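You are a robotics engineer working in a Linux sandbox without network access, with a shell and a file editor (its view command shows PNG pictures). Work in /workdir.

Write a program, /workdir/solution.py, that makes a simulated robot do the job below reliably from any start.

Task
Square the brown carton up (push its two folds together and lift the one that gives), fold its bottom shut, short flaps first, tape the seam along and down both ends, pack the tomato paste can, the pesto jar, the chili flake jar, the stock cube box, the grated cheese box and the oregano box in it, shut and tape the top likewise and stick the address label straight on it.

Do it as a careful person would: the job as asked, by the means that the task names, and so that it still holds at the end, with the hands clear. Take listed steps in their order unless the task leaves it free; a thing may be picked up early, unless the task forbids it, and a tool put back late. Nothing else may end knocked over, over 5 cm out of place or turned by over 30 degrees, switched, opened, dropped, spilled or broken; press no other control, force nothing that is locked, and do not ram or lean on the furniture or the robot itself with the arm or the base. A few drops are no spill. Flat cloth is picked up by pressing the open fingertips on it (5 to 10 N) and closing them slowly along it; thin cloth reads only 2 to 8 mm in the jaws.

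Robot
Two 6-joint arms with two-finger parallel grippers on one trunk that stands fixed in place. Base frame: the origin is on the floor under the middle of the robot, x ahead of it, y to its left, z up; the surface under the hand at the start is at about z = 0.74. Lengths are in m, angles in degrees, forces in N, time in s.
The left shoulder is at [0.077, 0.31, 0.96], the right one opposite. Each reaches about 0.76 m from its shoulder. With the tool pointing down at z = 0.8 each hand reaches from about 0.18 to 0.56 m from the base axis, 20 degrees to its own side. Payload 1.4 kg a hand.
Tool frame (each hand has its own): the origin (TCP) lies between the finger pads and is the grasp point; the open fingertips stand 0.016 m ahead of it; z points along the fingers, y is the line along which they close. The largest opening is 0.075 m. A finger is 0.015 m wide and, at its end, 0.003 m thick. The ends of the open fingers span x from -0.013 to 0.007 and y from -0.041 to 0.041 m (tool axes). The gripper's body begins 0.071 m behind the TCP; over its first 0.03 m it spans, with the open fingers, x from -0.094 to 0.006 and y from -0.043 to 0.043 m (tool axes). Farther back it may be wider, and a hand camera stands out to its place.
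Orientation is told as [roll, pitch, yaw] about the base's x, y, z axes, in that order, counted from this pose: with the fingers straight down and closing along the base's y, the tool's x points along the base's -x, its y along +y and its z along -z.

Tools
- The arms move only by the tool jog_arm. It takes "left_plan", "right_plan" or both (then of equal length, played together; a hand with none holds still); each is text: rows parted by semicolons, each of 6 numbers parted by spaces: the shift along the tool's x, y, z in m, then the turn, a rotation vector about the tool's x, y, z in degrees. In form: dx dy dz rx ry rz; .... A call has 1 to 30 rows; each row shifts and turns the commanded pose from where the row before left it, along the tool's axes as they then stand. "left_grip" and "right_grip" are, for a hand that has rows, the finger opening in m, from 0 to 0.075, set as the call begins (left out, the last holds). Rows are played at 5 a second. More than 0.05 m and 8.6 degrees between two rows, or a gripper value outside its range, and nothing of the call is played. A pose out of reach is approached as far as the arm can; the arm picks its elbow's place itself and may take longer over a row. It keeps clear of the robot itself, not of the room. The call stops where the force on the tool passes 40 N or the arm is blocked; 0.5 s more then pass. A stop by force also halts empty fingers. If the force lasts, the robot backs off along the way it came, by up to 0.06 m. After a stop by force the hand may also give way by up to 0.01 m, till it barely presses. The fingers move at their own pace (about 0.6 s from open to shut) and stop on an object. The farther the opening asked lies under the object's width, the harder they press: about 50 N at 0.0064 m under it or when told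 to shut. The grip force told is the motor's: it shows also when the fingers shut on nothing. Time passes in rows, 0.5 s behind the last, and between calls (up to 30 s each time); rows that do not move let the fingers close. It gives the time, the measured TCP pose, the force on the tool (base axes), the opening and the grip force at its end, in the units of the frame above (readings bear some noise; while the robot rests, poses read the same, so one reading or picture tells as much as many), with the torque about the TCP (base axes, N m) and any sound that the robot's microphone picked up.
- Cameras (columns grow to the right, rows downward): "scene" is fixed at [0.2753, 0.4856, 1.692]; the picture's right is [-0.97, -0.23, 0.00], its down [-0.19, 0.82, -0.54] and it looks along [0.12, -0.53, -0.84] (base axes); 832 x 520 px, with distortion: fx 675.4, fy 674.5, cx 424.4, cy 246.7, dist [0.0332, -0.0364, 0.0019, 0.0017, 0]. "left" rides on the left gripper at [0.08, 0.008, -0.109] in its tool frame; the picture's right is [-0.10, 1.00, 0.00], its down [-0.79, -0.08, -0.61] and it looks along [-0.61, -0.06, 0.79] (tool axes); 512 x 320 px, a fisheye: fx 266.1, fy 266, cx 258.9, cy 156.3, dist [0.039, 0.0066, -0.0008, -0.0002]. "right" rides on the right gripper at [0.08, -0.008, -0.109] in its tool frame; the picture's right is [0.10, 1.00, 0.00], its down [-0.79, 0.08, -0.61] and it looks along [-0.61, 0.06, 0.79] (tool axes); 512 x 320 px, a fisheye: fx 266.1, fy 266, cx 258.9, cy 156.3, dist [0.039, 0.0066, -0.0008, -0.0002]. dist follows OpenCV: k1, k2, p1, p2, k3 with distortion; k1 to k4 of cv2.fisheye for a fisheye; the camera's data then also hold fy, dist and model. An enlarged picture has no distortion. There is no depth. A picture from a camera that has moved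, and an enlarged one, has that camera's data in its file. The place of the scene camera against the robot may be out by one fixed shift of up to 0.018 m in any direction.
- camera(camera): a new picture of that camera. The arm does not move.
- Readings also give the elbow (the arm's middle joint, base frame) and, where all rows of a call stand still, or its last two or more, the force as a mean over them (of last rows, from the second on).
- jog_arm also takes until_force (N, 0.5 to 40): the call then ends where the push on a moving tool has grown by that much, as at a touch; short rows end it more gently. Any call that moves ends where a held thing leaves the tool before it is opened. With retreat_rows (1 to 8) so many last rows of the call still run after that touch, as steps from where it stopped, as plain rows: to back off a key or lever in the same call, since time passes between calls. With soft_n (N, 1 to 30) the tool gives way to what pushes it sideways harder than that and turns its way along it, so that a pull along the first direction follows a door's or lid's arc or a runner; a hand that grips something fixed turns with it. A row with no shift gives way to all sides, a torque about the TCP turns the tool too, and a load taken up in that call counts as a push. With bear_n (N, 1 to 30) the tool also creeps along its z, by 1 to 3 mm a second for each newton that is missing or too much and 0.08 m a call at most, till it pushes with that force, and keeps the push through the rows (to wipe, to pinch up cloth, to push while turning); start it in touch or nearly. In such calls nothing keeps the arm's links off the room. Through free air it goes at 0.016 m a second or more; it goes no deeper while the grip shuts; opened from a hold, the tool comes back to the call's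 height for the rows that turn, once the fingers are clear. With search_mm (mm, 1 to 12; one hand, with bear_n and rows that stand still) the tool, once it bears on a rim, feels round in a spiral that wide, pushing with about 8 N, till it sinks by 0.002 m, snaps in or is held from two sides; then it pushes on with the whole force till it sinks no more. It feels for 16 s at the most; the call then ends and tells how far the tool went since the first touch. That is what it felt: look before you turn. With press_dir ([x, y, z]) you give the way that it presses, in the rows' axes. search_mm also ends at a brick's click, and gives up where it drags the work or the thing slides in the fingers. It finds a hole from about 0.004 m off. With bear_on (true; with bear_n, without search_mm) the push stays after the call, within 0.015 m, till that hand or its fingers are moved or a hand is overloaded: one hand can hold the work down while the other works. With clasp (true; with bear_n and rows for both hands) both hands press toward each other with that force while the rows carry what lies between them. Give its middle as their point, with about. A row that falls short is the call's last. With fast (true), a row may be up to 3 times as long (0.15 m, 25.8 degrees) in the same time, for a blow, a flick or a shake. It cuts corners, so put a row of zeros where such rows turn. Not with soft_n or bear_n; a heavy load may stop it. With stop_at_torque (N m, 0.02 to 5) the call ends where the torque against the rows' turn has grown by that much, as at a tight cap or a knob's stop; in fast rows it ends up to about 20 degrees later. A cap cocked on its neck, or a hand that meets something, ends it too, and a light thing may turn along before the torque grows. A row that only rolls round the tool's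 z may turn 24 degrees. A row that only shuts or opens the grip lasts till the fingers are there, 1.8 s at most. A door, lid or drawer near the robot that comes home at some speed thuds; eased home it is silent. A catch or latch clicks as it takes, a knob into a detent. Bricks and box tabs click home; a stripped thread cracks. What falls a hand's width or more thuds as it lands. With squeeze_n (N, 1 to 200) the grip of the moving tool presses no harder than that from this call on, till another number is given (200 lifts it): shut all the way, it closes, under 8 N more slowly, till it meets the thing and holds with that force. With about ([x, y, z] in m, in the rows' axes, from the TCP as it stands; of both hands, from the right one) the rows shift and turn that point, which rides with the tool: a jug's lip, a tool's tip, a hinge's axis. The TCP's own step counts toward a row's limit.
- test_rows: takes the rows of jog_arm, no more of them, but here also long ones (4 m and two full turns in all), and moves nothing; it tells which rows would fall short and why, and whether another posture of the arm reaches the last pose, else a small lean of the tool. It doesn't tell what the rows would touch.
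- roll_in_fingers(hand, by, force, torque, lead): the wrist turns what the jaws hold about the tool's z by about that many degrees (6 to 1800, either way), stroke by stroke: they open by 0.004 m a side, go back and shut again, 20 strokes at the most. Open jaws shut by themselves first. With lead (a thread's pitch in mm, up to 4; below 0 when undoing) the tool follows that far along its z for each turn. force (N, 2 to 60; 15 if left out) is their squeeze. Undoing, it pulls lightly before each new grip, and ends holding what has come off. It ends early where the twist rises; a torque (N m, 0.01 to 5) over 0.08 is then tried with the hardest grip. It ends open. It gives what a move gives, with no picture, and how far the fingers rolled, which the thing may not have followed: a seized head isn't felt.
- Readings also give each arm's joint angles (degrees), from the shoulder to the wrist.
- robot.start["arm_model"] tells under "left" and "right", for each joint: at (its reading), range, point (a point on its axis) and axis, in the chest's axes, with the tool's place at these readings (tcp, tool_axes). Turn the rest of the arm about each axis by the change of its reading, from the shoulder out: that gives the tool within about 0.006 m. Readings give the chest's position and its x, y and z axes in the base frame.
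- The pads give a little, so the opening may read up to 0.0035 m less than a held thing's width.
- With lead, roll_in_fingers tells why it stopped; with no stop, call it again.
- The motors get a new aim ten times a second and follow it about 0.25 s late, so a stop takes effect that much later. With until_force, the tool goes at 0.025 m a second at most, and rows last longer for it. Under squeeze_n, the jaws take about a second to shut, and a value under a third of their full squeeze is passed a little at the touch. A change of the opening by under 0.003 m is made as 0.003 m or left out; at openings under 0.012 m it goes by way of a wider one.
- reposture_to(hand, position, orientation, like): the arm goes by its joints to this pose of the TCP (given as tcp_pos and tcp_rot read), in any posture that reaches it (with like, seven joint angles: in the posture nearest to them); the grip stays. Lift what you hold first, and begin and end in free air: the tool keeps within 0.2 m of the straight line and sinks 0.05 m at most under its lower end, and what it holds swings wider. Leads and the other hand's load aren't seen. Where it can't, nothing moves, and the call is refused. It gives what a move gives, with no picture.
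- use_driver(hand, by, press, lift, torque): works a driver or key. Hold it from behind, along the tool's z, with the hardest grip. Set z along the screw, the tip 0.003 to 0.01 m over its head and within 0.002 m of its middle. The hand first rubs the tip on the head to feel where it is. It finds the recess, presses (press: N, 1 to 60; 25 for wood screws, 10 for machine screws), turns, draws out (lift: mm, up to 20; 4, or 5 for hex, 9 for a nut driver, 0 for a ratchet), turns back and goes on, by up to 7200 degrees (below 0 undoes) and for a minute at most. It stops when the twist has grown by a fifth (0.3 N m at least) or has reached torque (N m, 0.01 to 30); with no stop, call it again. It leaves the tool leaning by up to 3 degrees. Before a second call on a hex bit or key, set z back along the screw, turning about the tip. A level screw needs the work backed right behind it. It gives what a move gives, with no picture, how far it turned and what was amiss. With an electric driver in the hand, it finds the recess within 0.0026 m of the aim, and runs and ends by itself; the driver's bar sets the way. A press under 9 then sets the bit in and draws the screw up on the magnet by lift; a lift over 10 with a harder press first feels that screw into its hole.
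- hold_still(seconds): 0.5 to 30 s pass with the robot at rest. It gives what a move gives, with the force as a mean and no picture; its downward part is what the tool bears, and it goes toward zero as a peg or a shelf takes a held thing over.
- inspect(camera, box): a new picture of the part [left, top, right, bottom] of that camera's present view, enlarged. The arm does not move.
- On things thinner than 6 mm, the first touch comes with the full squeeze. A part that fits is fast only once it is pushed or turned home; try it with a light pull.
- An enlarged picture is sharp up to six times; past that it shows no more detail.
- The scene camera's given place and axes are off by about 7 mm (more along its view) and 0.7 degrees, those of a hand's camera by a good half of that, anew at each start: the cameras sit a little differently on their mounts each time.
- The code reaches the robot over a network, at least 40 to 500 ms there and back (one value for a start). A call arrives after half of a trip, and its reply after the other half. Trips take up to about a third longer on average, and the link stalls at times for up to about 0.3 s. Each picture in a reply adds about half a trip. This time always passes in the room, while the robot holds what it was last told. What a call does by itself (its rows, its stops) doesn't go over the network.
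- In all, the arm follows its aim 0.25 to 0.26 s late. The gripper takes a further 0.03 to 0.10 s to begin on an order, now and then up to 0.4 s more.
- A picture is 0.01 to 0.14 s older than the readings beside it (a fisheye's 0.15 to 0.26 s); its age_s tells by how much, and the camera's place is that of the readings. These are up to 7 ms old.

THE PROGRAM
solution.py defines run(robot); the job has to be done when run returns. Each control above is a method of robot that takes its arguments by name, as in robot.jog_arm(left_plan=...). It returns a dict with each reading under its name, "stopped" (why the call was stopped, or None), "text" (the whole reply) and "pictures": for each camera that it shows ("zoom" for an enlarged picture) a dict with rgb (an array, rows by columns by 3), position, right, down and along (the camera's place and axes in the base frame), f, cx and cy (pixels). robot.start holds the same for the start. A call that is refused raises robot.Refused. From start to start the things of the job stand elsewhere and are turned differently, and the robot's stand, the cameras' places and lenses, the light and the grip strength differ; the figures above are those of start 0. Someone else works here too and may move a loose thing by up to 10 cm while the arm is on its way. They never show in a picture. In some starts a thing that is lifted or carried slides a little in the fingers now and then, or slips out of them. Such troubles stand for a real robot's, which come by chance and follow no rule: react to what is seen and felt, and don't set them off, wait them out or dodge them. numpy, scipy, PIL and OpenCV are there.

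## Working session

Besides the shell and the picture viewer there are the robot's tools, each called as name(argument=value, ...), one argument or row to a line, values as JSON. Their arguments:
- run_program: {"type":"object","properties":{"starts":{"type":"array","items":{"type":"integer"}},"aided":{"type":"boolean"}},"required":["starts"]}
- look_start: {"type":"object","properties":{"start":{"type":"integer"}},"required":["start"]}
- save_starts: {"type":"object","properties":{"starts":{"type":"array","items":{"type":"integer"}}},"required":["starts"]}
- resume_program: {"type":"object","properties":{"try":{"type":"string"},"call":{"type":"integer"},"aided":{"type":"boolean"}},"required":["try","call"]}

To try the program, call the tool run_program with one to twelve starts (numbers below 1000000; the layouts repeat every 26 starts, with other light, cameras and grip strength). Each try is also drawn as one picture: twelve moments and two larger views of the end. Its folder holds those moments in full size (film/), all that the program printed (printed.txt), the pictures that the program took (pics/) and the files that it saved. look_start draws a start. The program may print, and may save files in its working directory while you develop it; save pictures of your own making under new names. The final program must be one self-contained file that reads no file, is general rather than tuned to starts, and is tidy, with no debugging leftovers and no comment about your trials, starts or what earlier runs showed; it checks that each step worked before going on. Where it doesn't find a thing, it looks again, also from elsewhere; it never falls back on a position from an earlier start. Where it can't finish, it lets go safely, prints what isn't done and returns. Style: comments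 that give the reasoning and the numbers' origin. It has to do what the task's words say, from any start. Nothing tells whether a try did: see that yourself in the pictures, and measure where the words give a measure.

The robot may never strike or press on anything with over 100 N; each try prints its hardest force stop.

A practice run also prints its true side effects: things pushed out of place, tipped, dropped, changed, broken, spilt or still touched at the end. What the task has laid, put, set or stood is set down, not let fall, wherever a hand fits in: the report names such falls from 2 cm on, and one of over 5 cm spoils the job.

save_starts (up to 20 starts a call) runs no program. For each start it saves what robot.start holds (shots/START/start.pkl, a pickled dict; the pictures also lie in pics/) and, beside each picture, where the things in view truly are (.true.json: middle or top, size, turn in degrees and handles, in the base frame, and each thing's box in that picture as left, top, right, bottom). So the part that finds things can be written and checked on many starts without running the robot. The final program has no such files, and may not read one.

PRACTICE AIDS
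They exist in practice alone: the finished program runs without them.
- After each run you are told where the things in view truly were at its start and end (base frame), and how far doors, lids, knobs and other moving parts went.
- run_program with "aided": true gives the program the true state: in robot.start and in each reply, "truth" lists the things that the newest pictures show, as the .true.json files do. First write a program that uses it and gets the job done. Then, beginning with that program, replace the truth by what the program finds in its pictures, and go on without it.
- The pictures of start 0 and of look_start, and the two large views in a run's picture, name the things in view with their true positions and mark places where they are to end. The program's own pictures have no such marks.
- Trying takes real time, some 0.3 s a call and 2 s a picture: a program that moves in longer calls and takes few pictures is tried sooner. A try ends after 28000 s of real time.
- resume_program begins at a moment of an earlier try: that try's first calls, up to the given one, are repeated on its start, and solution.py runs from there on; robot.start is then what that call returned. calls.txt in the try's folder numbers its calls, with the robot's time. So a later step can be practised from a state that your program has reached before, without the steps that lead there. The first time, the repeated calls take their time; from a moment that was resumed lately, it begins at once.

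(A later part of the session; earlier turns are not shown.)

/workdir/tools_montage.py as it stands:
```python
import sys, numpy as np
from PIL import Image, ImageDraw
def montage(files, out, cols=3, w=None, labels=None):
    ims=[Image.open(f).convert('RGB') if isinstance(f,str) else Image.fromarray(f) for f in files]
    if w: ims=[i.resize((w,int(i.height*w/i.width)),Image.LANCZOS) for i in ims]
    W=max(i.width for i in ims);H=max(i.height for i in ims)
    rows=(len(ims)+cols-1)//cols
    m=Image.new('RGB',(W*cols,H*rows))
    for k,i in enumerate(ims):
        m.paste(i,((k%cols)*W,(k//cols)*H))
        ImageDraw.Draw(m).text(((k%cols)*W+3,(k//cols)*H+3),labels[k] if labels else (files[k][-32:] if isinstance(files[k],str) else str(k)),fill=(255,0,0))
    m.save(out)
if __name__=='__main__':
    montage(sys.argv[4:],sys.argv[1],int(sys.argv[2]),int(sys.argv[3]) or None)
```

run_program(
  starts=[1],
  aided=true,
)

```text
start 1: the program crashed; ended at 0 s after 1 calls; force stops 0; side effects: none; picture: runs/003_start1/film.png
truly, at the start (base frame, m): brown carton middle [0.462, -0.07, 0.742], turned -83.0 degrees; tomato paste can middle [0.405, 0.257, 0.78], turned -90.0 degrees; brown carton inside top [0.417, -0.075, 0.828], turned -83.0 degrees; pesto jar middle [0.503, 0.265, 0.782], turned -85.0 degrees; chili flake jar middle [0.6, 0.273, 0.784], turned -80.0 degrees; stock cube box middle [0.413, 0.157, 0.764], turned -86.0 degrees; grated cheese box middle [0.511, 0.165, 0.778], turned -81.0 degrees; oregano box middle [0.609, 0.173, 0.774], turned -87.0 degrees; address label middle [0.623, -0.432, 0.815], turned -55.0 degrees; brown carton front bottom flap middle [0.369, -0.081, 0.742], turned to 0.0 degrees (shut 90.0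, open 0.0); brown carton left bottom flap middle [0.368, -0.045, 0.749], turned to 0.0 degrees (shut 90.0, open 0.0); brown carton back bottom flap middle [0.389, -0.25, 0.752], turned to 0.0 degrees (shut 90.0, open 0.0); brown carton left wall middle [0.458, -0.035, 0.749], turned to 2.0 degrees (shut 90.0, open 0.0); brown carton back wall middle [0.482, -0.238, 0.752], turned to 178.0 degrees (shut 90.0, open 0.0); brown carton left top flap middle [0.547, -0.024, 0.749], turned to 0.0 degrees (shut 90.0, open 0.0); brown carton front top flap middle [0.555, -0.059, 0.742], turned to 0.0 degrees (shut 90.0, open 0.0)
truly, at the end (base frame, m): brown carton middle [0.462, -0.07, 0.742], turned -83.0 degrees; tomato paste can middle [0.405, 0.257, 0.78], turned -90.0 degrees; brown carton inside top [0.417, -0.075, 0.828], turned -83.0 degrees; pesto jar middle [0.503, 0.265, 0.782], turned -85.0 degrees; chili flake jar middle [0.6, 0.273, 0.784], turned -80.0 degrees; stock cube box middle [0.413, 0.157, 0.764], turned -86.0 degrees; grated cheese box middle [0.511, 0.165, 0.778], turned -81.0 degrees; oregano box middle [0.609, 0.173, 0.774], turned -87.0 degrees; address label middle [0.623, -0.432, 0.815], turned -55.0 degrees; brown carton front bottom flap middle [0.369, -0.081, 0.742], turned to 0.0 degrees (shut 90.0, open 0.0); brown carton left bottom flap middle [0.368, -0.045, 0.749], turned to 0.0 degrees (shut 90.0, open 0.0); brown carton back bottom flap middle [0.389, -0.25, 0.752], turned to 0.0 degrees (shut 90.0, open 0.0); brown carton left wall middle [0.458, -0.035, 0.749], turned to 2.0 degrees (shut 90.0, open 0.0); brown carton back wall middle [0.482, -0.238, 0.752], turned to 178.0 degrees (shut 90.0, open 0.0); brown carton left top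 flap middle [0.547, -0.024, 0.749], turned to 0.0 degrees (shut 90.0, open 0.0); brown carton front top flap middle [0.555, -0.059, 0.742], turned to 0.0 degrees (shut 90.0, open 0.0)
truly, parts that move: brown carton front bottom flap turns from 90 (shut) to 0 (open) degrees: 0 at the start, 0 to 0 on the way, 0 at the end; brown carton left bottom flap turns from 90 (shut) to 0 (open) degrees: 0 at the start, 0 to 0 on the way, 0 at the end; brown carton back bottom flap turns from 90 (shut) to 0 (open) degrees: 0 at the start, 0 to 0 on the way, 0 at the end; brown carton left wall turns from 90 (shut) to 0 (open) degrees: 2 at the start, 2 to 2 on the way, 2 at the end; brown carton back wall turns from 90 (shut) to 0 (open) degrees: 178 at the start, 178 to 178 on the way, 178 at the end; brown carton left top flap turns from 90 (shut) to 0 (open) degrees: 0 at the start, 0 to 0 on the way, 0 at the end; brown carton front top flap turns from 90 (shut) to 0 (open) degrees: 0 at the start, 0 to 0 on the way, 0 at the end
ilt': 0, 'foot_top_z': [0.749, 0.807]}, {'name': 'oregano box', 'centre': [0.609, 0.173, 0.774], 'size': [0.056, 0.036, 0.05], 'yaw': -87.0, 'tilt': 0, 'foot_top_z': [0.749, 0.799]}, {'name': 'address label', 'centre': [0.623, -0.432, 0.815], 'size': [0.076, 0.114, 0.0], 'yaw': -55.0, 'tilt': 0, 'foot_top_z': [0.814, 0.816]}, {'name': 'brown carton front bottom flap', 'centre': [0.369, -0.081, 0.742], 'handles': [[0.329, -0.046, 0.742]], 'moves': 'turns', 'axis': [-0.12, 0.99, 0.0], 'pivot': [0.411, -0.076, 0.742], 'now': 0.0, 'shut_open': [90.0, 0.0]}, {'name': 'brown carton left bottom flap', 'centre': [0.368, -0.045, 0.749], 'handles': [[0.337, -0.077, 0.75]], 'moves': 'turns', 'axis': [0.12, -0.99, 0.03], 'pivot': [0.411, -0.04, 0.749], 'now':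 0.0, 'shut_open': [90.0, 0.0]}, {'name': 'brown carton back bottom flap', 'centre': [0.389, -0.25, 0.752], 'handles': [[0.359, -0.292, 0.752]], 'moves': 'turns', 'axis': [0.12, -0.99, 0.0], 'pivot': [0.432, -0.244, 0.752], 'now': 0.0, 'shut_open': [90.0, 0.0]}, {'name': 'brown carton left wall', 'centre': [0.458, -0.035, 0.749], 'moves': 'turns', 'axis': [-0.99, -0.12, 0.0], 'pivot': [0.468, -0.119, 0.75], 'now': 2.0, 'shut_open': [90.0, 0.0]}, {'name': 'brown carton back wall', 'centre': [0.482, -0.238, 0.752], 'moves': 'turns', 'axis': [-0.99, -0.12, 0.0], 'pivot': [0.496, -0.358, 0.75], 'now': 178.0, 'shut_open': [90.0, 0.0]}, {'name': 'brown carton left top flap', 'centre': [0.547, -0.024, 0.749], 'handles': [[0.581, -0.02, 0.749]], 'moves': 'turns', 'axis': [-0.12, 0.99, -0.03], 'pivot': [0.504, -0.029, 0.749], 'now': 0.0, 'shut_open': [90.0, 0.0]}, {'name': 'brown carton front top flap', 'centre': [0.555, -0.059, 0.742], 'handles': [[0.589, -0.054, 0.742]], 'moves': 'turns', 'axis': [0.12, -0.99, 0.0], 'pivot': [0.512, -0.064, 0.742], 'now': 0.0, 'shut_open': [90.0, 0.0]}]
Traceback (most recent call last):
  File "solution.py", line 5, in run
    r=robot.jog_arm(right_plan="0.03 0 -0.03 0 0 0;0.03 0.03 -0.03 0 0 0;0 0.04 0 0 0 0;0 0.04 0 0 0 0")
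Refused: row 2 steps farther than a row can; nothing moved
```

```bash
cd /workdir; cat > solution.py <<'E'
import numpy as np, pickle
def run(robot):
    r=robot.jog_arm(right_plan="0.03 0 -0.03 0 0 0;0.03 0.0 -0.03 0 0 0;0 0.04 0 0 0 0;0 0.04 0 0 0 0")
    print(r['text']); print(r.keys(), r['pictures'].keys())
    r=robot.camera(camera='scene')
    for box in ([0,50,280,350],[0,100,140,230],[100,60,240,190],[60,160,260,320],[400,80,520,190],[290,100,410,200],[320,180,540,340]):
        r=robot.inspect(camera='scene',box=box)
    print(r['text'], {k:(v if k!='rgb' else v.shape) for k,v in r['pictures']['zoom'].items()})
    r=robot.test_rows(right_plan="0 0 0.3 0 0 0; -0.5 0 0 0 0 0")
    print(r)
E
```

```text
(no output)
```

run_program(
  starts=[1],
)

```text
start 1: the program ran to its end; ended at 3 s after 10 calls; force stops 0; side effects: none; picture: runs/004_start1/film.png
truly, at the start (base frame, m): brown carton middle [0.462, -0.07, 0.742], turned -83.0 degrees; tomato paste can middle [0.405, 0.257, 0.78], turned -90.0 degrees; brown carton inside top [0.417, -0.075, 0.828], turned -83.0 degrees; pesto jar middle [0.503, 0.265, 0.782], turned -85.0 degrees; chili flake jar middle [0.6, 0.273, 0.784], turned -80.0 degrees; stock cube box middle [0.413, 0.157, 0.764], turned -86.0 degrees; grated cheese box middle [0.511, 0.165, 0.778], turned -81.0 degrees; oregano box middle [0.609, 0.173, 0.774], turned -87.0 degrees; address label middle [0.623, -0.432, 0.815], turned -55.0 degrees; brown carton front bottom flap middle [0.369, -0.081, 0.742], turned to 0.0 degrees (shut 90.0, open 0.0); brown carton left bottom flap middle [0.368, -0.045, 0.749], turned to 0.0 degrees (shut 90.0, open 0.0); brown carton back bottom flap middle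 [0.389, -0.25, 0.752], turned to 0.0 degrees (shut 90.0, open 0.0); brown carton left wall middle [0.458, -0.035, 0.749], turned to 2.0 degrees (shut 90.0, open 0.0); brown carton back wall middle [0.482, -0.238, 0.752], turned to 178.0 degrees (shut 90.0, open 0.0); brown carton left top flap middle [0.547, -0.024, 0.749], turned to 0.0 degrees (shut 90.0, open 0.0); brown carton front top flap middle [0.555, -0.059, 0.742], turned to 0.0 degrees (shut 90.0, open 0.0)
truly, at the end (base frame, m): brown carton middle [0.462, -0.07, 0.742], turned -83.0 degrees; tomato paste can middle [0.405, 0.257, 0.78], turned -90.0 degrees; brown carton inside top [0.417, -0.075, 0.828], turned -83.0 degrees; pesto jar middle [0.503, 0.265, 0.782], turned -85.0 degrees; chili flake jar middle [0.6, 0.273, 0.784], turned -80.0 degrees; stock cube box middle [0.413, 0.157, 0.764], turned -86.0 degrees; grated cheese box middle [0.511, 0.165, 0.778], turned -81.0 degrees; oregano box middle [0.609, 0.173, 0.774], turned -87.0 degrees; address label middle [0.623, -0.432, 0.815], turned -55.0 degrees; brown carton front bottom flap middle [0.369, -0.081, 0.742], turned to 0.0 degrees (shut 90.0, open 0.0); brown carton left bottom flap middle [0.368, -0.045, 0.749], turned to 0.0 degrees (shut 90.0, open 0.0); brown carton back bottom flap middle [0.389, -0.25, 0.752], turned to 0.0 degrees (shut 90.0, open 0.0); brown carton left wall middle [0.458, -0.035, 0.749], turned to 2.0 degrees (shut 90.0, open 0.0); brown carton back wall middle [0.482, -0.238, 0.752], turned to 178.0 degrees (shut 90.0, open 0.0); brown carton left top flap middle [0.547, -0.024, 0.749], turned to 0.0 degrees (shut 90.0, open 0.0); brown carton front top flap middle [0.555, -0.059, 0.742], turned to 0.0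 degrees (shut 90.0, open 0.0)
truly, parts that move: brown carton front bottom flap turns from 90 (shut) to 0 (open) degrees: 0 at the start, 0 to 0 on the way, 0 at the end; brown carton left bottom flap turns from 90 (shut) to 0 (open) degrees: 0 at the start, 0 to 0 on the way, 0 at the end; brown carton back bottom flap turns from 90 (shut) to 0 (open) degrees: 0 at the start, 0 to 0 on the way, 0 at the end; brown carton left wall turns from 90 (shut) to 0 (open) degrees: 2 at the start, 2 to 2 on the way, 2 at the end; brown carton back wall turns from 90 (shut) to 0 (open) degrees: 178 at the start, 178 to 178 on the way, 178 at the end; brown carton left top flap turns from 90 (shut) to 0 (open) degrees: 0 at the start, 0 to 0 on the way, 0 at the end; brown carton front top flap turns from 90 (shut) to 0 (open) degrees: 0 at the start, 0 to 0 on the way, 0 at the end
t: 0.8
left_tcp_pos: [0.2552, 0.4713, 1.0267]
left_tcp_rot: [0.6, -0.1, 0.2]
left_wrist_force: [-0.1, -0.2, 0.5]
left_moment: [0.01, -0.02, 0.03]
left_finger_gap: 0.0749
left_finger_force: 0.1
left_joint angles: [-35.4, 5.3, 0.0, 88.4, 85.9, 90.5, -35.2]
left_elbow: [0.096, 0.326, 1.2229]
right_tcp_pos: [0.2867, -0.1491, 1.029]
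right_tcp_rot: [0.1, 0.4, 0.3]
right_wrist_force: [1.0, 0.3, -0.5]
right_moment: [0.03, -0.02, 0.05]
right_finger_gap: 0.0749
right_finger_force: 0.1
right_joint angles: [29.1, 9.6, 0.0, 83.0, 87.7, 89.8, 28.8]
right_elbow: [0.1162, -0.2691, 1.22]
right hand out of reach, approached as far as the arm can: row 1 (row 1: joint 4 at its end (1 is at the shoulder); short by 0.026 m and 0.0 degrees)
right joints allow a turn about the tool's z of: [90.0, -160.0]
chest position: [-0.0, -0.0001, 0.96]
chest axes: [[1.0, 0.0, 0.0], [0.0, 1.0, 0.0], [0.0, 0.0, 1.0]]
dict_keys(['stopped', 'text', 't', 'left_tcp_pos', 'left_tcp_rot', 'left_wrist_force', 'left_moment', 'left_finger_gap', 'left_finger_force', 'left_joint angles', 'left_elbow', 'right_tcp_pos', 'right_tcp_rot', 'right_wrist_force', 'right_moment', 'right_finger_gap', 'right_finger_force', 'right_joint angles', 'right_elbow', 'right hand out of reach, approached as far as the arm can', "right joints allow a turn about the tool's z of", 'chest position', 'chest axes', 'pictures']) dict_keys([])
3.24 times; it has an f, cx and cy of its own {'position': array([0.3913, 0.8308, 1.4021]), 'right': array([-0.9975, -0.0707,  0.    ]), 'down': array([-0.0385,  0.543 , -0.8389]), 'along': array([ 0.0593, -0.8368, -0.5444]), 'f': 2333.0, 'cx': 398.2, 'cy': 216.3, 'age_s': 0.048, 'rgb': (518, 832, 3)}
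{'stopped': None, 'text': "right hand would fall short: row 2 (row 2: the arm can't take that pose from this posture; short by 0.256 m and 0.0 degrees; no clear posture reaches the last pose from here)", 'right hand would fall short': "row 2 (row 2: the arm can't take that pose from this posture; short by 0.256 m and 0.0 degrees; no clear posture reaches the last pose from here)", 'pictures': {}}
```

```bash
cd /workdir; ls -R runs/004_start1; cat runs/004_start1/calls.txt; python3 tools_montage.py tmp/m1.png 3 660 $(ls runs/004_start1/pics/*zoom*.png | head -6)
```

```text
runs/004_start1:
calls.txt
film
film.png
pics
printed.txt
solution.py

runs/004_start1/film:
00_0s.png
01_0s.png
02_0s.png
03_1s.png
04_1s.png
05_1s.png
06_1s.png
07_1s.png
08_1s.png
09_3s.png
10_3s.png
11_3s.png

runs/004_start1/pics:
000_left.json
000_left.png
000_right.json
000_right.png
000_scene.json
000_scene.png
002_scene.json
002_scene.png
003_zoom.json
003_zoom.png
004_zoom.json
004_zoom.png
005_zoom.json
005_zoom.png
006_zoom.json
006_zoom.png
007_zoom.json
007_zoom.png
008_zoom.json
008_zoom.png
009_zoom.json
009_zoom.png
1 0.8 s jog_arm
2 0.9 s camera
3 1.1 s inspect
4 1.3 s inspect
5 1.5 s inspect
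6 1.7 s inspect
7 1.9 s inspect
8 2.1 s inspect
9 2.3 s inspect
10 2.5 s test_rows
```

View /workdir/tmp/m1.png

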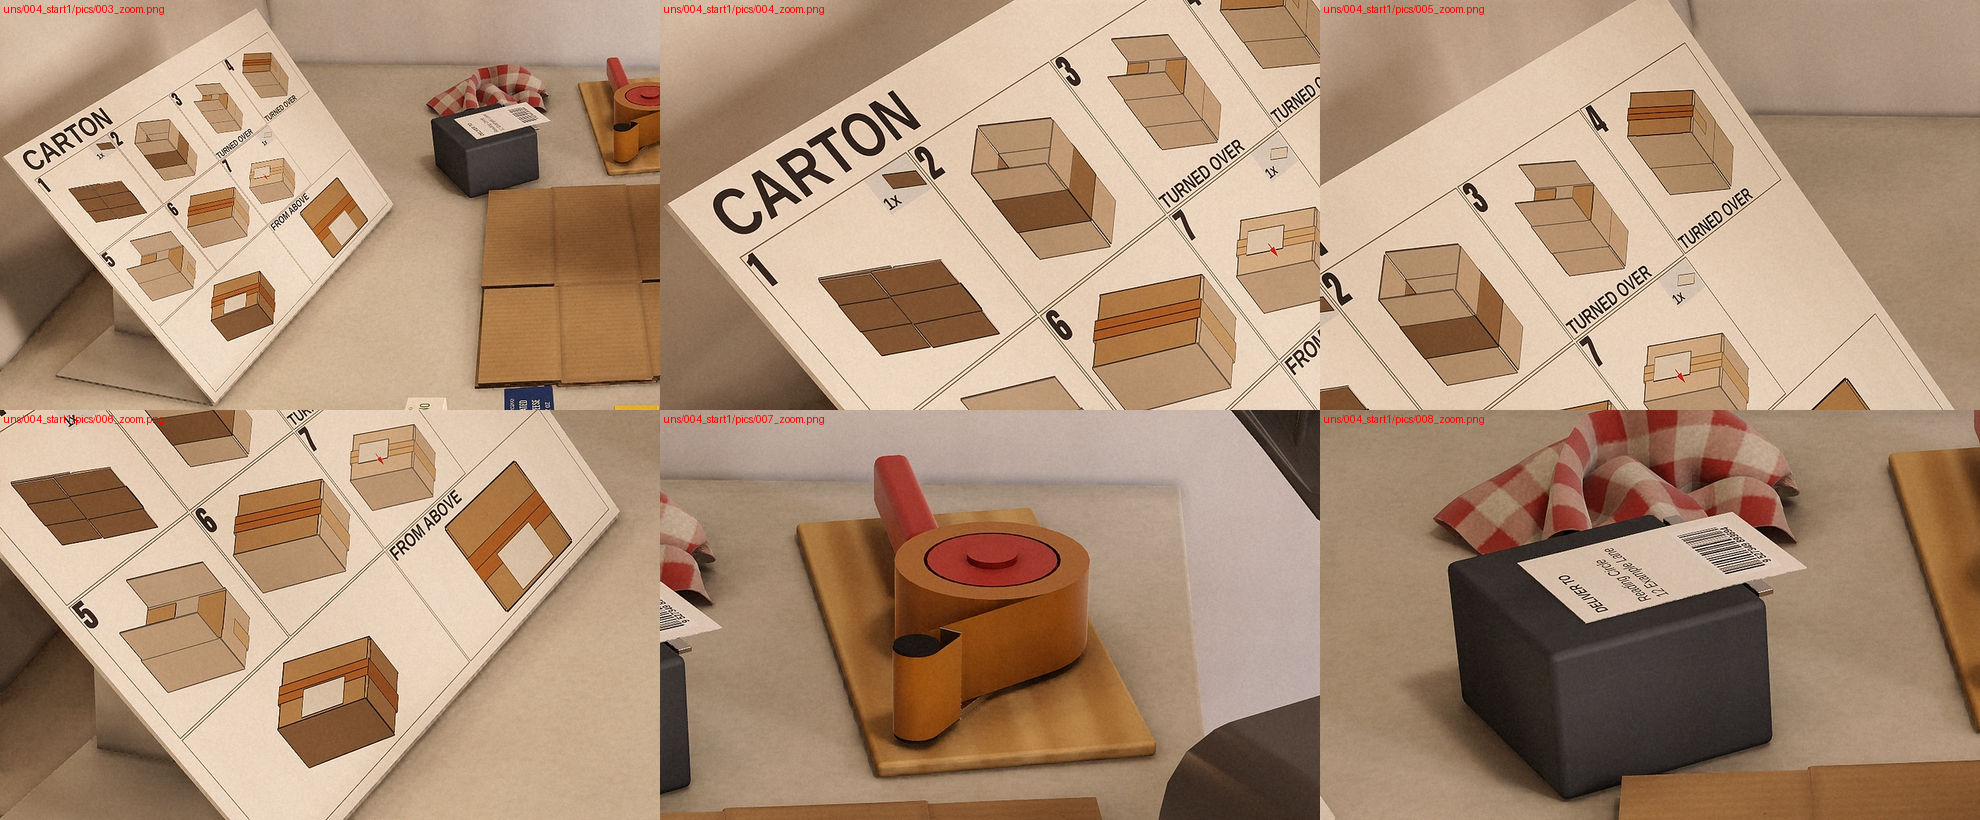

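```bash
cd /workdir; python3 -c "
import pkgutil; print([m.name for m in pkgutil.iter_modules() if 'site-packages' in str(m.module_finder)])"; which gcc g++ cc; python3 - <<'E'
import pickle, numpy as np
from scipy.spatial.transform import Rotation as Ro
np.set_printoptions(precision=4,suppress=True,linewidth=150)
for s in (0,1,5,24):
  d=pickle.load(open(f'shots/{s}/start.pkl','rb'))
  print(d['chest position'], d['left_tcp_pos'], d['right_tcp_pos'])
  for h in ('left','right'):
    m=d['arm_model'][h]
    # unwind to zero
    P=np.array(m['point']);A=np.array(m['axis']);q=np.radians(m['at']);t=np.array(m['tcp']);R=np.array(m['tool_axes']).T
    q0=np.radians([0,0,0,90,0,90,0])
    for i in range(7):
        if i==2: continue
        r=Ro.from_rotvec(A[i]/np.linalg.norm(A[i])*(q0[i]-q[i])).as_matrix()
        P[i+1:]=(P[i+1:]-P[i])@r.T+P[i]; A[i+1:]=A[i+1:]@r.T; t=r@(t-P[i])+P[i]; R=r@R
    if s in(0,24): print(h); print(np.c_[P,A]); print(t); print(R)
E
python3 tools_montage.py tmp/m1.png 2 832 shots/{22,23,24,25}/pics/000_scene.png
```

```text
['OpenGL', 'PIL', 'absl', 'etils', 'fsspec', 'glfw', 'importlib_resources', 'mujoco', 'numpy', 'scipy', 'typing_extensions', 'zipp']
[-0.0002, -0.0, 0.96] [0.2714, 0.4431, 0.9815] [0.2458, -0.1193, 1.0337]
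left
[[ 0.06    0.3    -0.0409  0.      0.     -1.    ]
 [ 0.08    0.3     0.      0.0001  1.      0.    ]
 [ 0.08    0.3     0.      0.      0.      0.    ]
 [ 0.08    0.3     0.264   0.0001  1.     -0.    ]
 [ 0.325   0.2999  0.324   0.0001  1.     -0.    ]
 [ 0.399   0.3     0.3635 -0.      0.      1.    ]
 [ 0.4343  0.3     0.324  -1.      0.     -0.0001]]
[0.5654 0.3    0.2801]
[[ 0.      0.      1.    ]
 [ 0.      1.     -0.    ]
 [-1.     -0.      0.0001]]
right
[[ 0.06   -0.3    -0.0409  0.      0.      1.    ]
 [ 0.08   -0.2999  0.     -0.      1.      0.    ]
 [ 0.08   -0.2999  0.      0.      0.      0.    ]
 [ 0.08   -0.2999  0.264  -0.      1.      0.    ]
 [ 0.325  -0.3     0.324  -0.      1.      0.    ]
 [ 0.399  -0.3     0.3634 -0.     -0.     -1.    ]
 [ 0.4343 -0.3     0.3239  1.     -0.     -0.    ]]
[ 0.5653 -0.3     0.28  ]
[[-0.  0.  1.]
 [-0.  1. -0.]
 [-1. -0. -0.]]
[-0.0, -0.0001, 0.96] [0.2553, 0.4711, 1.0267] [0.2984, -0.1483, 1.0196]
[-0.0, -0.0001, 0.9601] [0.2668, 0.4513, 0.9834] [0.339, -0.2022, 0.9846]
[0.0001, -0.0002, 0.9601] [0.3305, 0.2157, 0.9846] [0.27, -0.0451, 0.9847]
left
[[ 0.06    0.3    -0.0409  0.      0.     -1.    ]
 [ 0.08    0.2999 -0.      0.      1.      0.    ]
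 [ 0.08    0.2999 -0.      0.      0.      0.    ]
 [ 0.08    0.3     0.264   0.      1.     -0.    ]
 [ 0.325   0.3     0.324   0.      1.     -0.    ]
 [ 0.399   0.2999  0.3634  0.     -0.      1.    ]
 [ 0.4343  0.3     0.324  -1.      0.     -0.    ]]
[0.5653 0.3    0.2799]
[[ 0.      0.      1.    ]
 [ 0.0001  1.     -0.    ]
 [-1.      0.0001  0.    ]]
right
[[ 0.06   -0.3    -0.0409  0.      0.      1.    ]
 [ 0.08   -0.3     0.     -0.      1.      0.    ]
 [ 0.08   -0.3     0.      0.      0.      0.    ]
 [ 0.0801 -0.3     0.264  -0.      1.     -0.    ]
 [ 0.325  -0.2999  0.3241 -0.      1.     -0.    ]
 [ 0.3991 -0.3     0.3636 -0.0001 -0.     -1.    ]
 [ 0.4343 -0.3     0.324   1.      0.     -0.0001]]
[ 0.5654 -0.2999  0.28  ]
[[-0.0001 -0.      1.    ]
 [-0.0001  1.      0.    ]
 [-1.     -0.0001 -0.0001]]which: no gcc in (/usr/local/sbin:/usr/local/bin:/usr/sbin:/usr/bin:/sbin:/bin)
which: no g++ in (/usr/local/sbin:/usr/local/bin:/usr/sbin:/usr/bin:/sbin:/bin)
which: no cc in (/usr/local/sbin:/usr/local/bin:/usr/sbin:/usr/bin:/sbin:/bin)
```

View /workdir/tmp/m1.png

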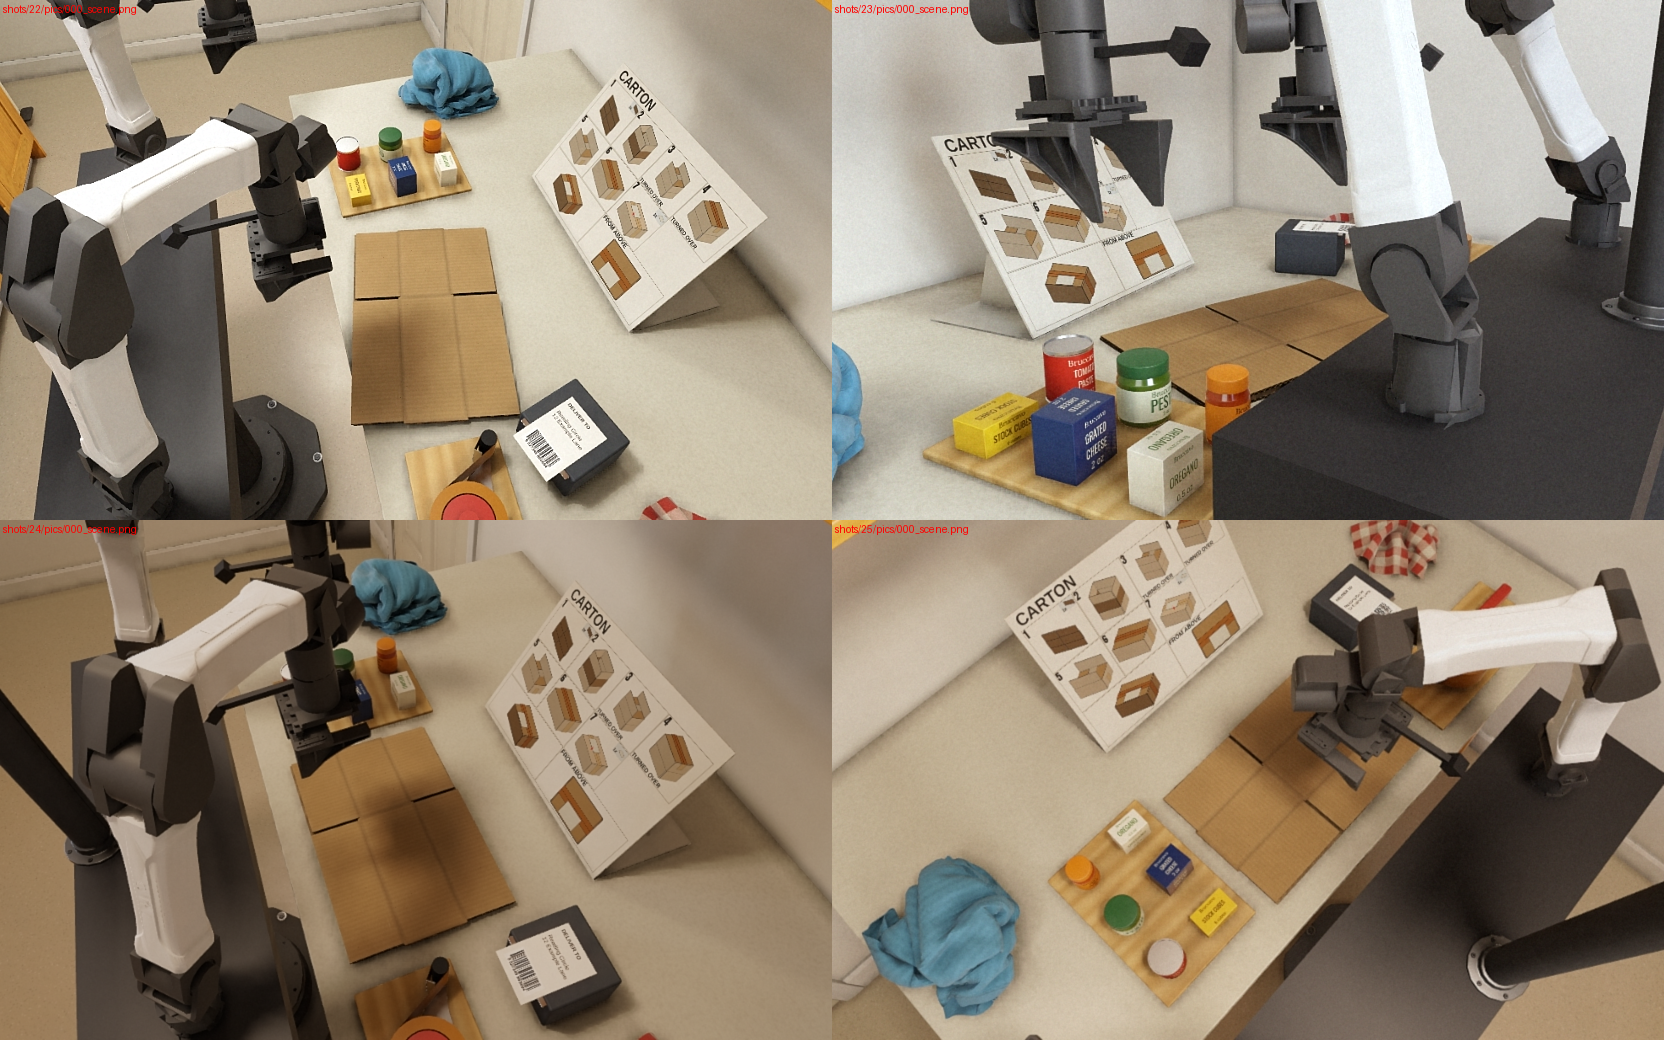

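```bash
mkdir -p /workdir/src /workdir/exp; cd /workdir; cat > src/kin.py <<'E'
import math
import numpy as np
import cv2
from scipy.spatial.transform import Rotation
from scipy.optimize import least_squares

X, Y, Z = np.eye(3)
DOWN = np.diag([-1.0, 1.0, -1.0])      # tool axes with the fingers straight down
HANDS = ('left', 'right')
SIDE = {'left': 1.0, 'right': -1.0}


def vec(*a):
    return np.array(a, float)


def unit(v):
    v = np.asarray(v, float)
    return v / np.linalg.norm(v, axis=-1, keepdims=True)


def rot(axis, deg):
    return Rotation.from_rotvec(unit(axis) * math.radians(deg)).as_matrix()


def rotvec(R):
    return np.degrees(Rotation.from_matrix(R).as_rotvec())


def from_rotvec(v):
    return Rotation.from_rotvec(np.radians(v)).as_matrix()


def wrap(deg, period=360.0):
    return (deg + period / 2) % period - period / 2


def pose(p, R=None):
    T = np.eye(4)
    T[:3, 3] = p
    if R is not None:
        T[:3, :3] = R
    return T


def inv(T):
    return pose(-T[:3, :3].T @ T[:3, 3], T[:3, :3].T)


def apply(T, p):
    return np.asarray(p, float) @ T[:3, :3].T + T[:3, 3]


def shifted(T, d):
    return pose(T[:3, 3] + np.asarray(d, float), T[:3, :3])


def turned(T, axis, deg, about):
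    R = rot(axis, deg)
    return pose(R @ (T[:3, 3] - about) + about, R @ T[:3, :3])


def axes(z, x=None, y=None):
    """Tool axes from the finger direction z and, roughly, the tool's x or y."""
    z = unit(z)
    if x is None:
        x = np.cross(y, z)
    x = unit(x - z * np.dot(x, z))
    return np.column_stack([x, np.cross(z, x), z])


def rpy_to_axes(rpy):
    return Rotation.from_euler('xyz', rpy, degrees=True).as_matrix() @ DOWN


def axes_to_rpy(R):
    return Rotation.from_matrix(R @ DOWN.T).as_euler('xyz', degrees=True)


def blend(A, B, s):
    return pose(A[:3, 3] + s * (B[:3, 3] - A[:3, 3]),
                A[:3, :3] @ from_rotvec(s * rotvec(A[:3, :3].T @ B[:3, :3])))


# Arm geometry: robot.start["arm_model"] unwound to the readings (0, 0, 90, 0, 90, 0), base frame.
Q_ZERO = vec(0, 0, 90, 0, 90, 0)
Q_LOW = vec(-148, -88, 2, -88, 2, -118)
Q_HIGH = vec(173, 118, 175, 88, 178, 118)
UPPER_ARM, FOREARM, FOREARM_BEND = 0.264, math.hypot(0.245, 0.06), math.atan2(0.06, 0.245)
WRIST_LINK = 0.074
WRIST_IN_TOOL = vec(-0.044, 0, -0.1664)


def joint_lines(hand):
    s = SIDE[hand]
    y = 0.3 * s
    points = np.array([[0.06, y, 0.919], [0.08, y, 0.96], [0.08, y, 1.224], [0.325, y, 1.284],
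                       [0.399, y, 1.284], [0.399, y, 1.284]])
    return points, np.array([-s * Z, Y, Y, Y, s * Z, -s * X])


def link_frames(hand, q):
    """How each of the six links has moved from the zero posture, and the tool's pose."""
    points, dirs = joint_lines(hand)
    T, frames = np.eye(4), []
    for p, a, dq in zip(points, dirs, np.radians(np.asarray(q, float) - Q_ZERO)):
        K = np.array([[0, -a[2], a[1]], [a[2], 0, -a[0]], [-a[1], a[0], 0]])
        R = np.eye(3) + math.sin(dq) * K + (1 - math.cos(dq)) * K @ K
        T = T @ pose(p - R @ p, R)
        frames.append(T)
    return frames, T @ pose([0.5654, 0.3 * SIDE[hand], 1.24], np.column_stack([-Z, Y, X]))


def forward(hand, q):
    return link_frames(hand, q)[1]


def inverse(hand, T):
    """Joint angles (elbow up) that put the tool at T, limits not applied; None if too far."""
    s = SIDE[hand]
    w = apply(T, WRIST_IN_TOOL) - [0.06, 0.3 * s, 0.96]
    heading = math.atan2(w[1], w[0])
    c, n = math.cos(heading), math.sin(heading)
    R = np.array([[c, n, 0], [-n, c, 0], [0, 0, 1]]) @ T[:3, :3]
    yaw = math.asin(max(-1.0, min(1.0, R[1, 2])))
    pitch = math.atan2(-R[2, 2], R[0, 2])
    if pitch < -1.6:
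        pitch += 2 * math.pi
    a = math.hypot(w[0], w[1]) - 0.02 - WRIST_LINK * math.cos(pitch)
    b = w[2] + WRIST_LINK * math.sin(pitch)
    cos_elbow = (a * a + b * b - UPPER_ARM ** 2 - FOREARM ** 2) / (2 * UPPER_ARM * FOREARM)
    if abs(cos_elbow) > 1:
        return None
    elbow = math.acos(cos_elbow)
    lean = math.atan2(a, b) - math.atan2(FOREARM * math.sin(elbow), UPPER_ARM + FOREARM * cos_elbow)
    elbow += FOREARM_BEND
    up = vec(math.sin(pitch), 0, math.cos(pitch))
    roll = math.atan2(R[:, 1] @ up, -R[:, 0] @ up)
    return np.degrees([-s * heading, lean, elbow, pitch - lean - elbow + math.pi / 2,
                       math.pi / 2 + s * yaw, -s * roll])


def joint_margin(hand, T):
    """Degrees left to the nearest joint limit (a nearly straight elbow counts as one)."""
    q = inverse(hand, T)
    if q is None:
        return -90.0
    return min((q - Q_LOW).min(), (Q_HIGH - q).min(), q[2] - 24)
E
cat > src/cam.py <<'E'
class View:
    """One picture with its camera model; T is the camera's pose (right, down, along) in the base frame."""

    def __init__(self, pic):
        self.rgb = np.ascontiguousarray(pic['rgb'])
        self.h, self.w = self.rgb.shape[:2]
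        U, _, Vt = np.linalg.svd(np.column_stack([pic['right'], pic['down'], pic['along']]))
        self.T = pose(pic['position'], U @ Vt)
        self.f = vec(pic['f'], pic.get('fy', pic['f']))
        self.c = vec(pic['cx'], pic['cy'])
        self.model = pic.get('model')
        self.dist = np.asarray(pic.get('dist', np.zeros(5)), float)

    def _distort(self, xy):
        if self.model != 'radial':
            return xy
        k1, k2, p1, p2, k3 = self.dist
        x, y = xy[..., 0], xy[..., 1]
        r2 = np.minimum(x * x + y * y, 1.2)
        k = 1 + r2 * (k1 + r2 * (k2 + r2 * k3))
        return np.stack([x * k + 2 * p1 * x * y + p2 * (r2 + 2 * x * x),
                         y * k + p1 * (r2 + 2 * y * y) + 2 * p2 * x * y], -1)

    def _bend(self, angle):
        a2 = angle * angle
        k = self.dist
        return 1 + a2 * (k[0] + a2 * (k[1] + a2 * (k[2] + a2 * k[3])))

    def project(self, points, T=None):
        p = apply(inv(self.T if T is None else T), points)
        if self.model == 'fisheye':
            r = np.maximum(np.hypot(p[..., 0], p[..., 1]), 1e-9)
            angle = np.minimum(np.arctan2(r, p[..., 2]), 1.8)
            xy = p[..., :2] * (angle * self._bend(angle) / r)[..., None]
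        else:
            xy = self._distort(p[..., :2] / np.maximum(p[..., 2:], 1e-3))
        return xy * self.f + self.c

    def rays(self, pixels):
        seen = (np.asarray(pixels, float) - self.c) / self.f
        if self.model == 'fisheye':
            r = np.maximum(np.linalg.norm(seen, axis=-1), 1e-9)
            angle = r
            for _ in range(8):
                angle = r / self._bend(angle)
            d = np.concatenate([seen * (np.sin(angle) / r)[..., None], np.cos(angle)[..., None]], -1)
        else:
            xy = seen
            for _ in range(8):
                xy = xy + seen - self._distort(xy)
            d = unit(np.concatenate([xy, np.ones_like(xy[..., :1])], -1))
        return d @ self.T[:3, :3].T

    def on_plane(self, pixels, height):
        d = self.rays(pixels)
        return self.T[:3, 3] + d * ((height - self.T[2, 3]) / d[..., 2])[..., None]

    def inside(self, pixels, border=0):
        u, v = pixels[..., 0], pixels[..., 1]
        return (u >= border) & (v >= border) & (u <= self.w - 1 - border) & (v <= self.h - 1 - border)

    def sample(self, pixels, image=None):
        m = np.asarray(pixels, np.float32)
        return cv2.remap(self.rgb if image is None else image, m[..., 0], m[..., 1], cv2.INTER_LINEAR)
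E
cat > dev.py <<'E'
import sys, os, json, pickle, glob
sys.path.insert(0,'/workdir')
exec(open('/workdir/src/kin.py').read()); exec(open('/workdir/src/cam.py').read())
from PIL import Image, ImageDraw
from tools_montage import montage
np.set_printoptions(precision=4,suppress=True,linewidth=170)
def loadview(f):
    d=json.load(open(f[:-4]+'.json')); d['rgb']=np.array(Image.open(f).convert('RGB')); return View(d)
def q6(r,h):
    q=r[h+'_joint angles']; return np.array(q[:2]+q[3:])
def truth0(s):
    T={}
    for c in ('scene','left','right'):
        for t in json.load(open(f'/workdir/shots/{s%26}/pics/000_{c}.true.json'))['things']: T[t['name']]=t
    return T
def last(n=1):
    return sorted(glob.glob('/workdir/runs/*'),key=lambda f:int(os.path.basename(f).split('_')[0]))[-n]
E
python3 - <<'E'
exec(open('/workdir/dev.py').read())
for s in range(0,26,5):
    d=pickle.load(open(f'shots/{s}/start.pkl','rb'))
    for h in HANDS:
        T=pose(d[h+'_tcp_pos'],rpy_to_axes(d[h+'_tcp_rot'])); q=q6(d,h)
        F=forward(h,q)
        print(h,(F[:3,3]-T[:3,3])*1000,rotvec(F[:3,:3].T@T[:3,:3]).round(2),(inverse(h,T)-q).round(2), (inv(T)@View(d['pictures'][h]).T)[:3,3], d['pictures'][h]['f'],d['pictures'][h]['cx'])
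rng=np.random.default_rng(0)
for i in range(5):
    q=vec(rng.uniform(-60,60),rng.uniform(0,60),rng.uniform(40,120),rng.uniform(-80,80),rng.uniform(10,170),rng.uniform(-110,110))
    print([abs(inverse(h,forward(h,q))-q).max().round(3) for h in HANDS])
E
```

```text
left [-0.0291  0.2897 -0.0853] [-0.   -0.01  0.  ] [ 0.05 -0.03  0.01  0.01 -0.    0.05] [ 0.0807  0.0068 -0.1084] 266.1 258.9
right [-0.1695  0.0912 -0.2703] [-0.02 -0.07 -0.1 ] [-0.01 -0.02 -0.06  0.01  0.03 -0.11] [ 0.0801 -0.0081 -0.1105] 266.1 258.9
left [-0.1264  0.0014 -0.2746] [-0.   -0.05  0.  ] [ 0.   -0.01 -0.05  0.03 -0.02  0.  ] [ 0.0814  0.0088 -0.1081] 266.1 258.9
right [ 0.1916 -0.073   0.2795] [0.02 0.07 0.1 ] [0.01 0.02 0.05 0.   0.   0.11] [ 0.0801 -0.0083 -0.1109] 266.1 258.9
left [-0.0724  0.3757 -0.3274] [ 0.02 -0.08 -0.  ] [ 0.07 -0.04 -0.05  0.01 -0.02  0.07] [ 0.0799  0.0069 -0.1085] 266.1 258.9
right [-0.1162  0.2448 -0.1086] [-0.02 -0.02  0.1 ] [-0.04 -0.07  0.07 -0.03  0.    0.06] [ 0.0796 -0.0077 -0.1105] 266.1 258.9
left [0.6129 0.0492 0.0215] [-0.01  0.04  0.  ] [-0.06 -0.08  0.1   0.    0.04 -0.06] [ 0.0791  0.0085 -0.1085] 266.1 258.9
right [ 0.0241 -0.3174 -0.0409] [-0.03  0.01 -0.  ] [ 0.02  0.03 -0.05  0.   -0.03  0.02] [ 0.0802 -0.0075 -0.1105] 266.1 258.9
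left [ 0.3622 -0.3117 -0.1649] [-0.08 -0.04 -0.  ] [-0.06 -0.1   0.06 -0.04  0.04 -0.06] [ 0.0803  0.0066 -0.1083] 266.1 258.9
right [-0.1678  0.0243  0.0256] [ 0.07 -0.03 -0.  ] [ 0.02  0.05 -0.06  0.03  0.07  0.01] [ 0.0797 -0.0081 -0.1107] 266.1 258.9
left [0.3947 0.0228 0.1236] [0.01 0.08 0.  ] [-0.02 -0.02  0.06  0.02  0.05 -0.03] [ 0.0812  0.0077 -0.1083] 266.1 258.9
right [ 0.097  -0.2811 -0.1915] [-0.01 -0.06 -0.1 ] [ 0.07 -0.   -0.05  0.01  0.04 -0.03] [ 0.08   -0.008  -0.1103] 266.1 258.9
[np.float64(360.0), np.float64(360.0)]
[np.float64(0.0), np.float64(0.0)]
[np.float64(0.0), np.float64(0.0)]
[np.float64(0.0), np.float64(0.0)]
[np.float64(0.0), np.float64(0.0)]
```

```bash
cd /workdir; sed -i 's/return np.degrees(\[-s \* heading, lean, elbow, pitch - lean - elbow + math.pi \/ 2,/return np.degrees([-s * heading, lean, elbow, wrap(pitch - lean - elbow + math.pi \/ 2, 2 * math.pi),/; /if pitch < -1.6:/,+1d' src/kin.py
cat > exp/base0.py <<'E'
import pickle, time
np.set_printoptions(precision=4,suppress=True,linewidth=170)
def q6(r,h):
    q=r[h+'_joint angles']; return np.array(q[:2]+q[3:])
class Bot0:
    def __init__(s,robot):
        s.robot=robot; s.r=robot.start; s.cmd={h:s.meas(h) for h in HANDS}; s.n=0; s.log=[]
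    def meas(s,h): return pose(s.r[h+'_tcp_pos'],rpy_to_axes(s.r[h+'_tcp_rot']))
    def call(s,name,**k):
        r=getattr(s.robot,name)(**k); s.n+=1
        if 'left_tcp_pos' in r: s.r=r
        s.log.append((name,k,{a:b for a,b in r.items() if a!='pictures'},{h:s.cmd[h].copy() for h in HANDS}))
        return r
    def rows(s,h,poses):
        out=[];A=s.cmd[h]
        for B in poses:
            D=inv(A)@B; out.append(' '.join('%.5f'%v for v in [*D[:3,3],*rotvec(D[:3,:3])])); A=B
        return ';'.join(out)
    def jpath(s,h,B,step=0.04,ang=7.0,n=None):
        qa,qb=inverse(h,s.cmd[h]),inverse(h,B)
        m=n or 1
        while True:
            P=[forward(h,qa+(qb-qa)*(i+1)/m) for i in range(m)]
            ok=all(np.linalg.norm((inv(a)@b)[:3,3])<step and np.linalg.norm(rotvec((inv(a)@b)[:3,:3]))<ang for a,b in zip([s.cmd[h]]+P,P))
            if ok: return P
            m+=1
    def lpath(s,h,B,step=0.04,ang=7.0,A=None):
        A=s.cmd[h] if A is None else A
        D=inv(A)@B; m=int(max(np.linalg.norm(D[:3,3])/step,np.linalg.norm(rotvec(D[:3,:3]))/ang))+1
        return [blend(A,B,(i+1)/m) for i in range(m)]
    def play(s,paths,grip={},**kw):
        n=max(len(p) for p in paths.values())
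        paths={h:p+[p[-1]]*(n-len(p)) for h,p in paths.items()}
        for i in range(0,n,30):
            k={h+'_plan':s.rows(h,p[i:i+30]) for h,p in paths.items()}
            k.update({h+'_grip':g for h,g in grip.items()})
            for h,p in paths.items(): s.cmd[h]=p[i:i+30][-1]
            r=s.call('jog_arm',**k,**kw)
            extra=[a for a in r if 'reach' in a or 'short' in a]
            if r['stopped'] or extra: print('STOP',r['stopped'],[(a,r[a]) for a in extra])
            if r['stopped']: break
        return r
    def err(s,h):
        M=s.meas(h);C=s.cmd[h]
        qi=inverse(h,C)
        return f"{s.n} t={s.r['t']} {h} p={M[:3,3]} dp={(1000*(M[:3,3]-C[:3,3])).round(1)} dr={rotvec(M[:3,:3]@C[:3,:3].T).round(1)} dq={(q6(s.r,h)-qi).round(1)} F={s.r[h+'_wrist_force']} gap={s.r[h+'_finger_gap']}"
    def save(s): pickle.dump(s.log,open('log.pkl','wb'))
CAM_IN_TOOL={h:pose([0.08,0.008*SIDE[h],-0.109],np.column_stack([unit([-0.0985*SIDE[h],0.995,0]),np.cross(unit([-0.608,-0.06*SIDE[h],0.792]),unit([-0.0985*SIDE[h],0.995,0])),unit([-0.608,-0.06*SIDE[h],0.792])])) for h in HANDS}
def aim(h,target,direction,dist,xhint,up=18):
    """tool pose whose camera sees target 'up' degrees above its axis, from given direction"""
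    d=unit(direction)
    dt=rot(Y,up)@vec(-0.608,0,0.792)
    A=axes(dt,y=Y); B=axes(d,x=xhint)
    R=B@A.T
    c=np.asarray(target)-d*dist
    return pose(c-R@CAM_IN_TOOL[h][:3,3],R)
E
cat > mk0.sh <<'E'
#!/bin/bash
cat /workdir/src/kin.py /workdir/src/cam.py /workdir/exp/base0.py "$@" > /workdir/solution.py
E
chmod +x mk0.sh
cat > exp/e1.py <<'E'
def run(robot):
    b=Bot0(robot); h='right'
    tgt=vec(0.33,-0.47,0.78)
    t0=time.time()
    for d,xh,dist in (((0.0,0,-1),(-1,0,0),0.28),((0.3,-0.1,-1),(-1,0.3,0),0.28),((0.2,-0.8,-1),(-0.3,1,0),0.28),((0.25,-1,-0.5),(0,0,-1),0.3),((-0.5,-0.3,-1),(-1,0.5,0),0.28),((0.,0.4,-1),(-0.5,-1,0),0.28)):
        T=aim(h,tgt,d,dist,vec(*xh)); print(T[:3,3],inverse(h,T),joint_margin(h,T))
        if joint_margin(h,T)<1: continue
        b.play({h:b.jpath(h,T)}); print(b.err(h))
        b.play({h:[b.cmd[h]]*2}); print(b.err(h))
        r=b.call('camera',camera=h); print([t['name'] for t in r['truth'] if 'brown' not in t['name']])
        r=b.call('inspect',camera=h,box=[130,0,390,162])
        print(time.time()-t0)
    b.save()
E
./mk0.sh exp/e1.py
```

```text
(no output)
```

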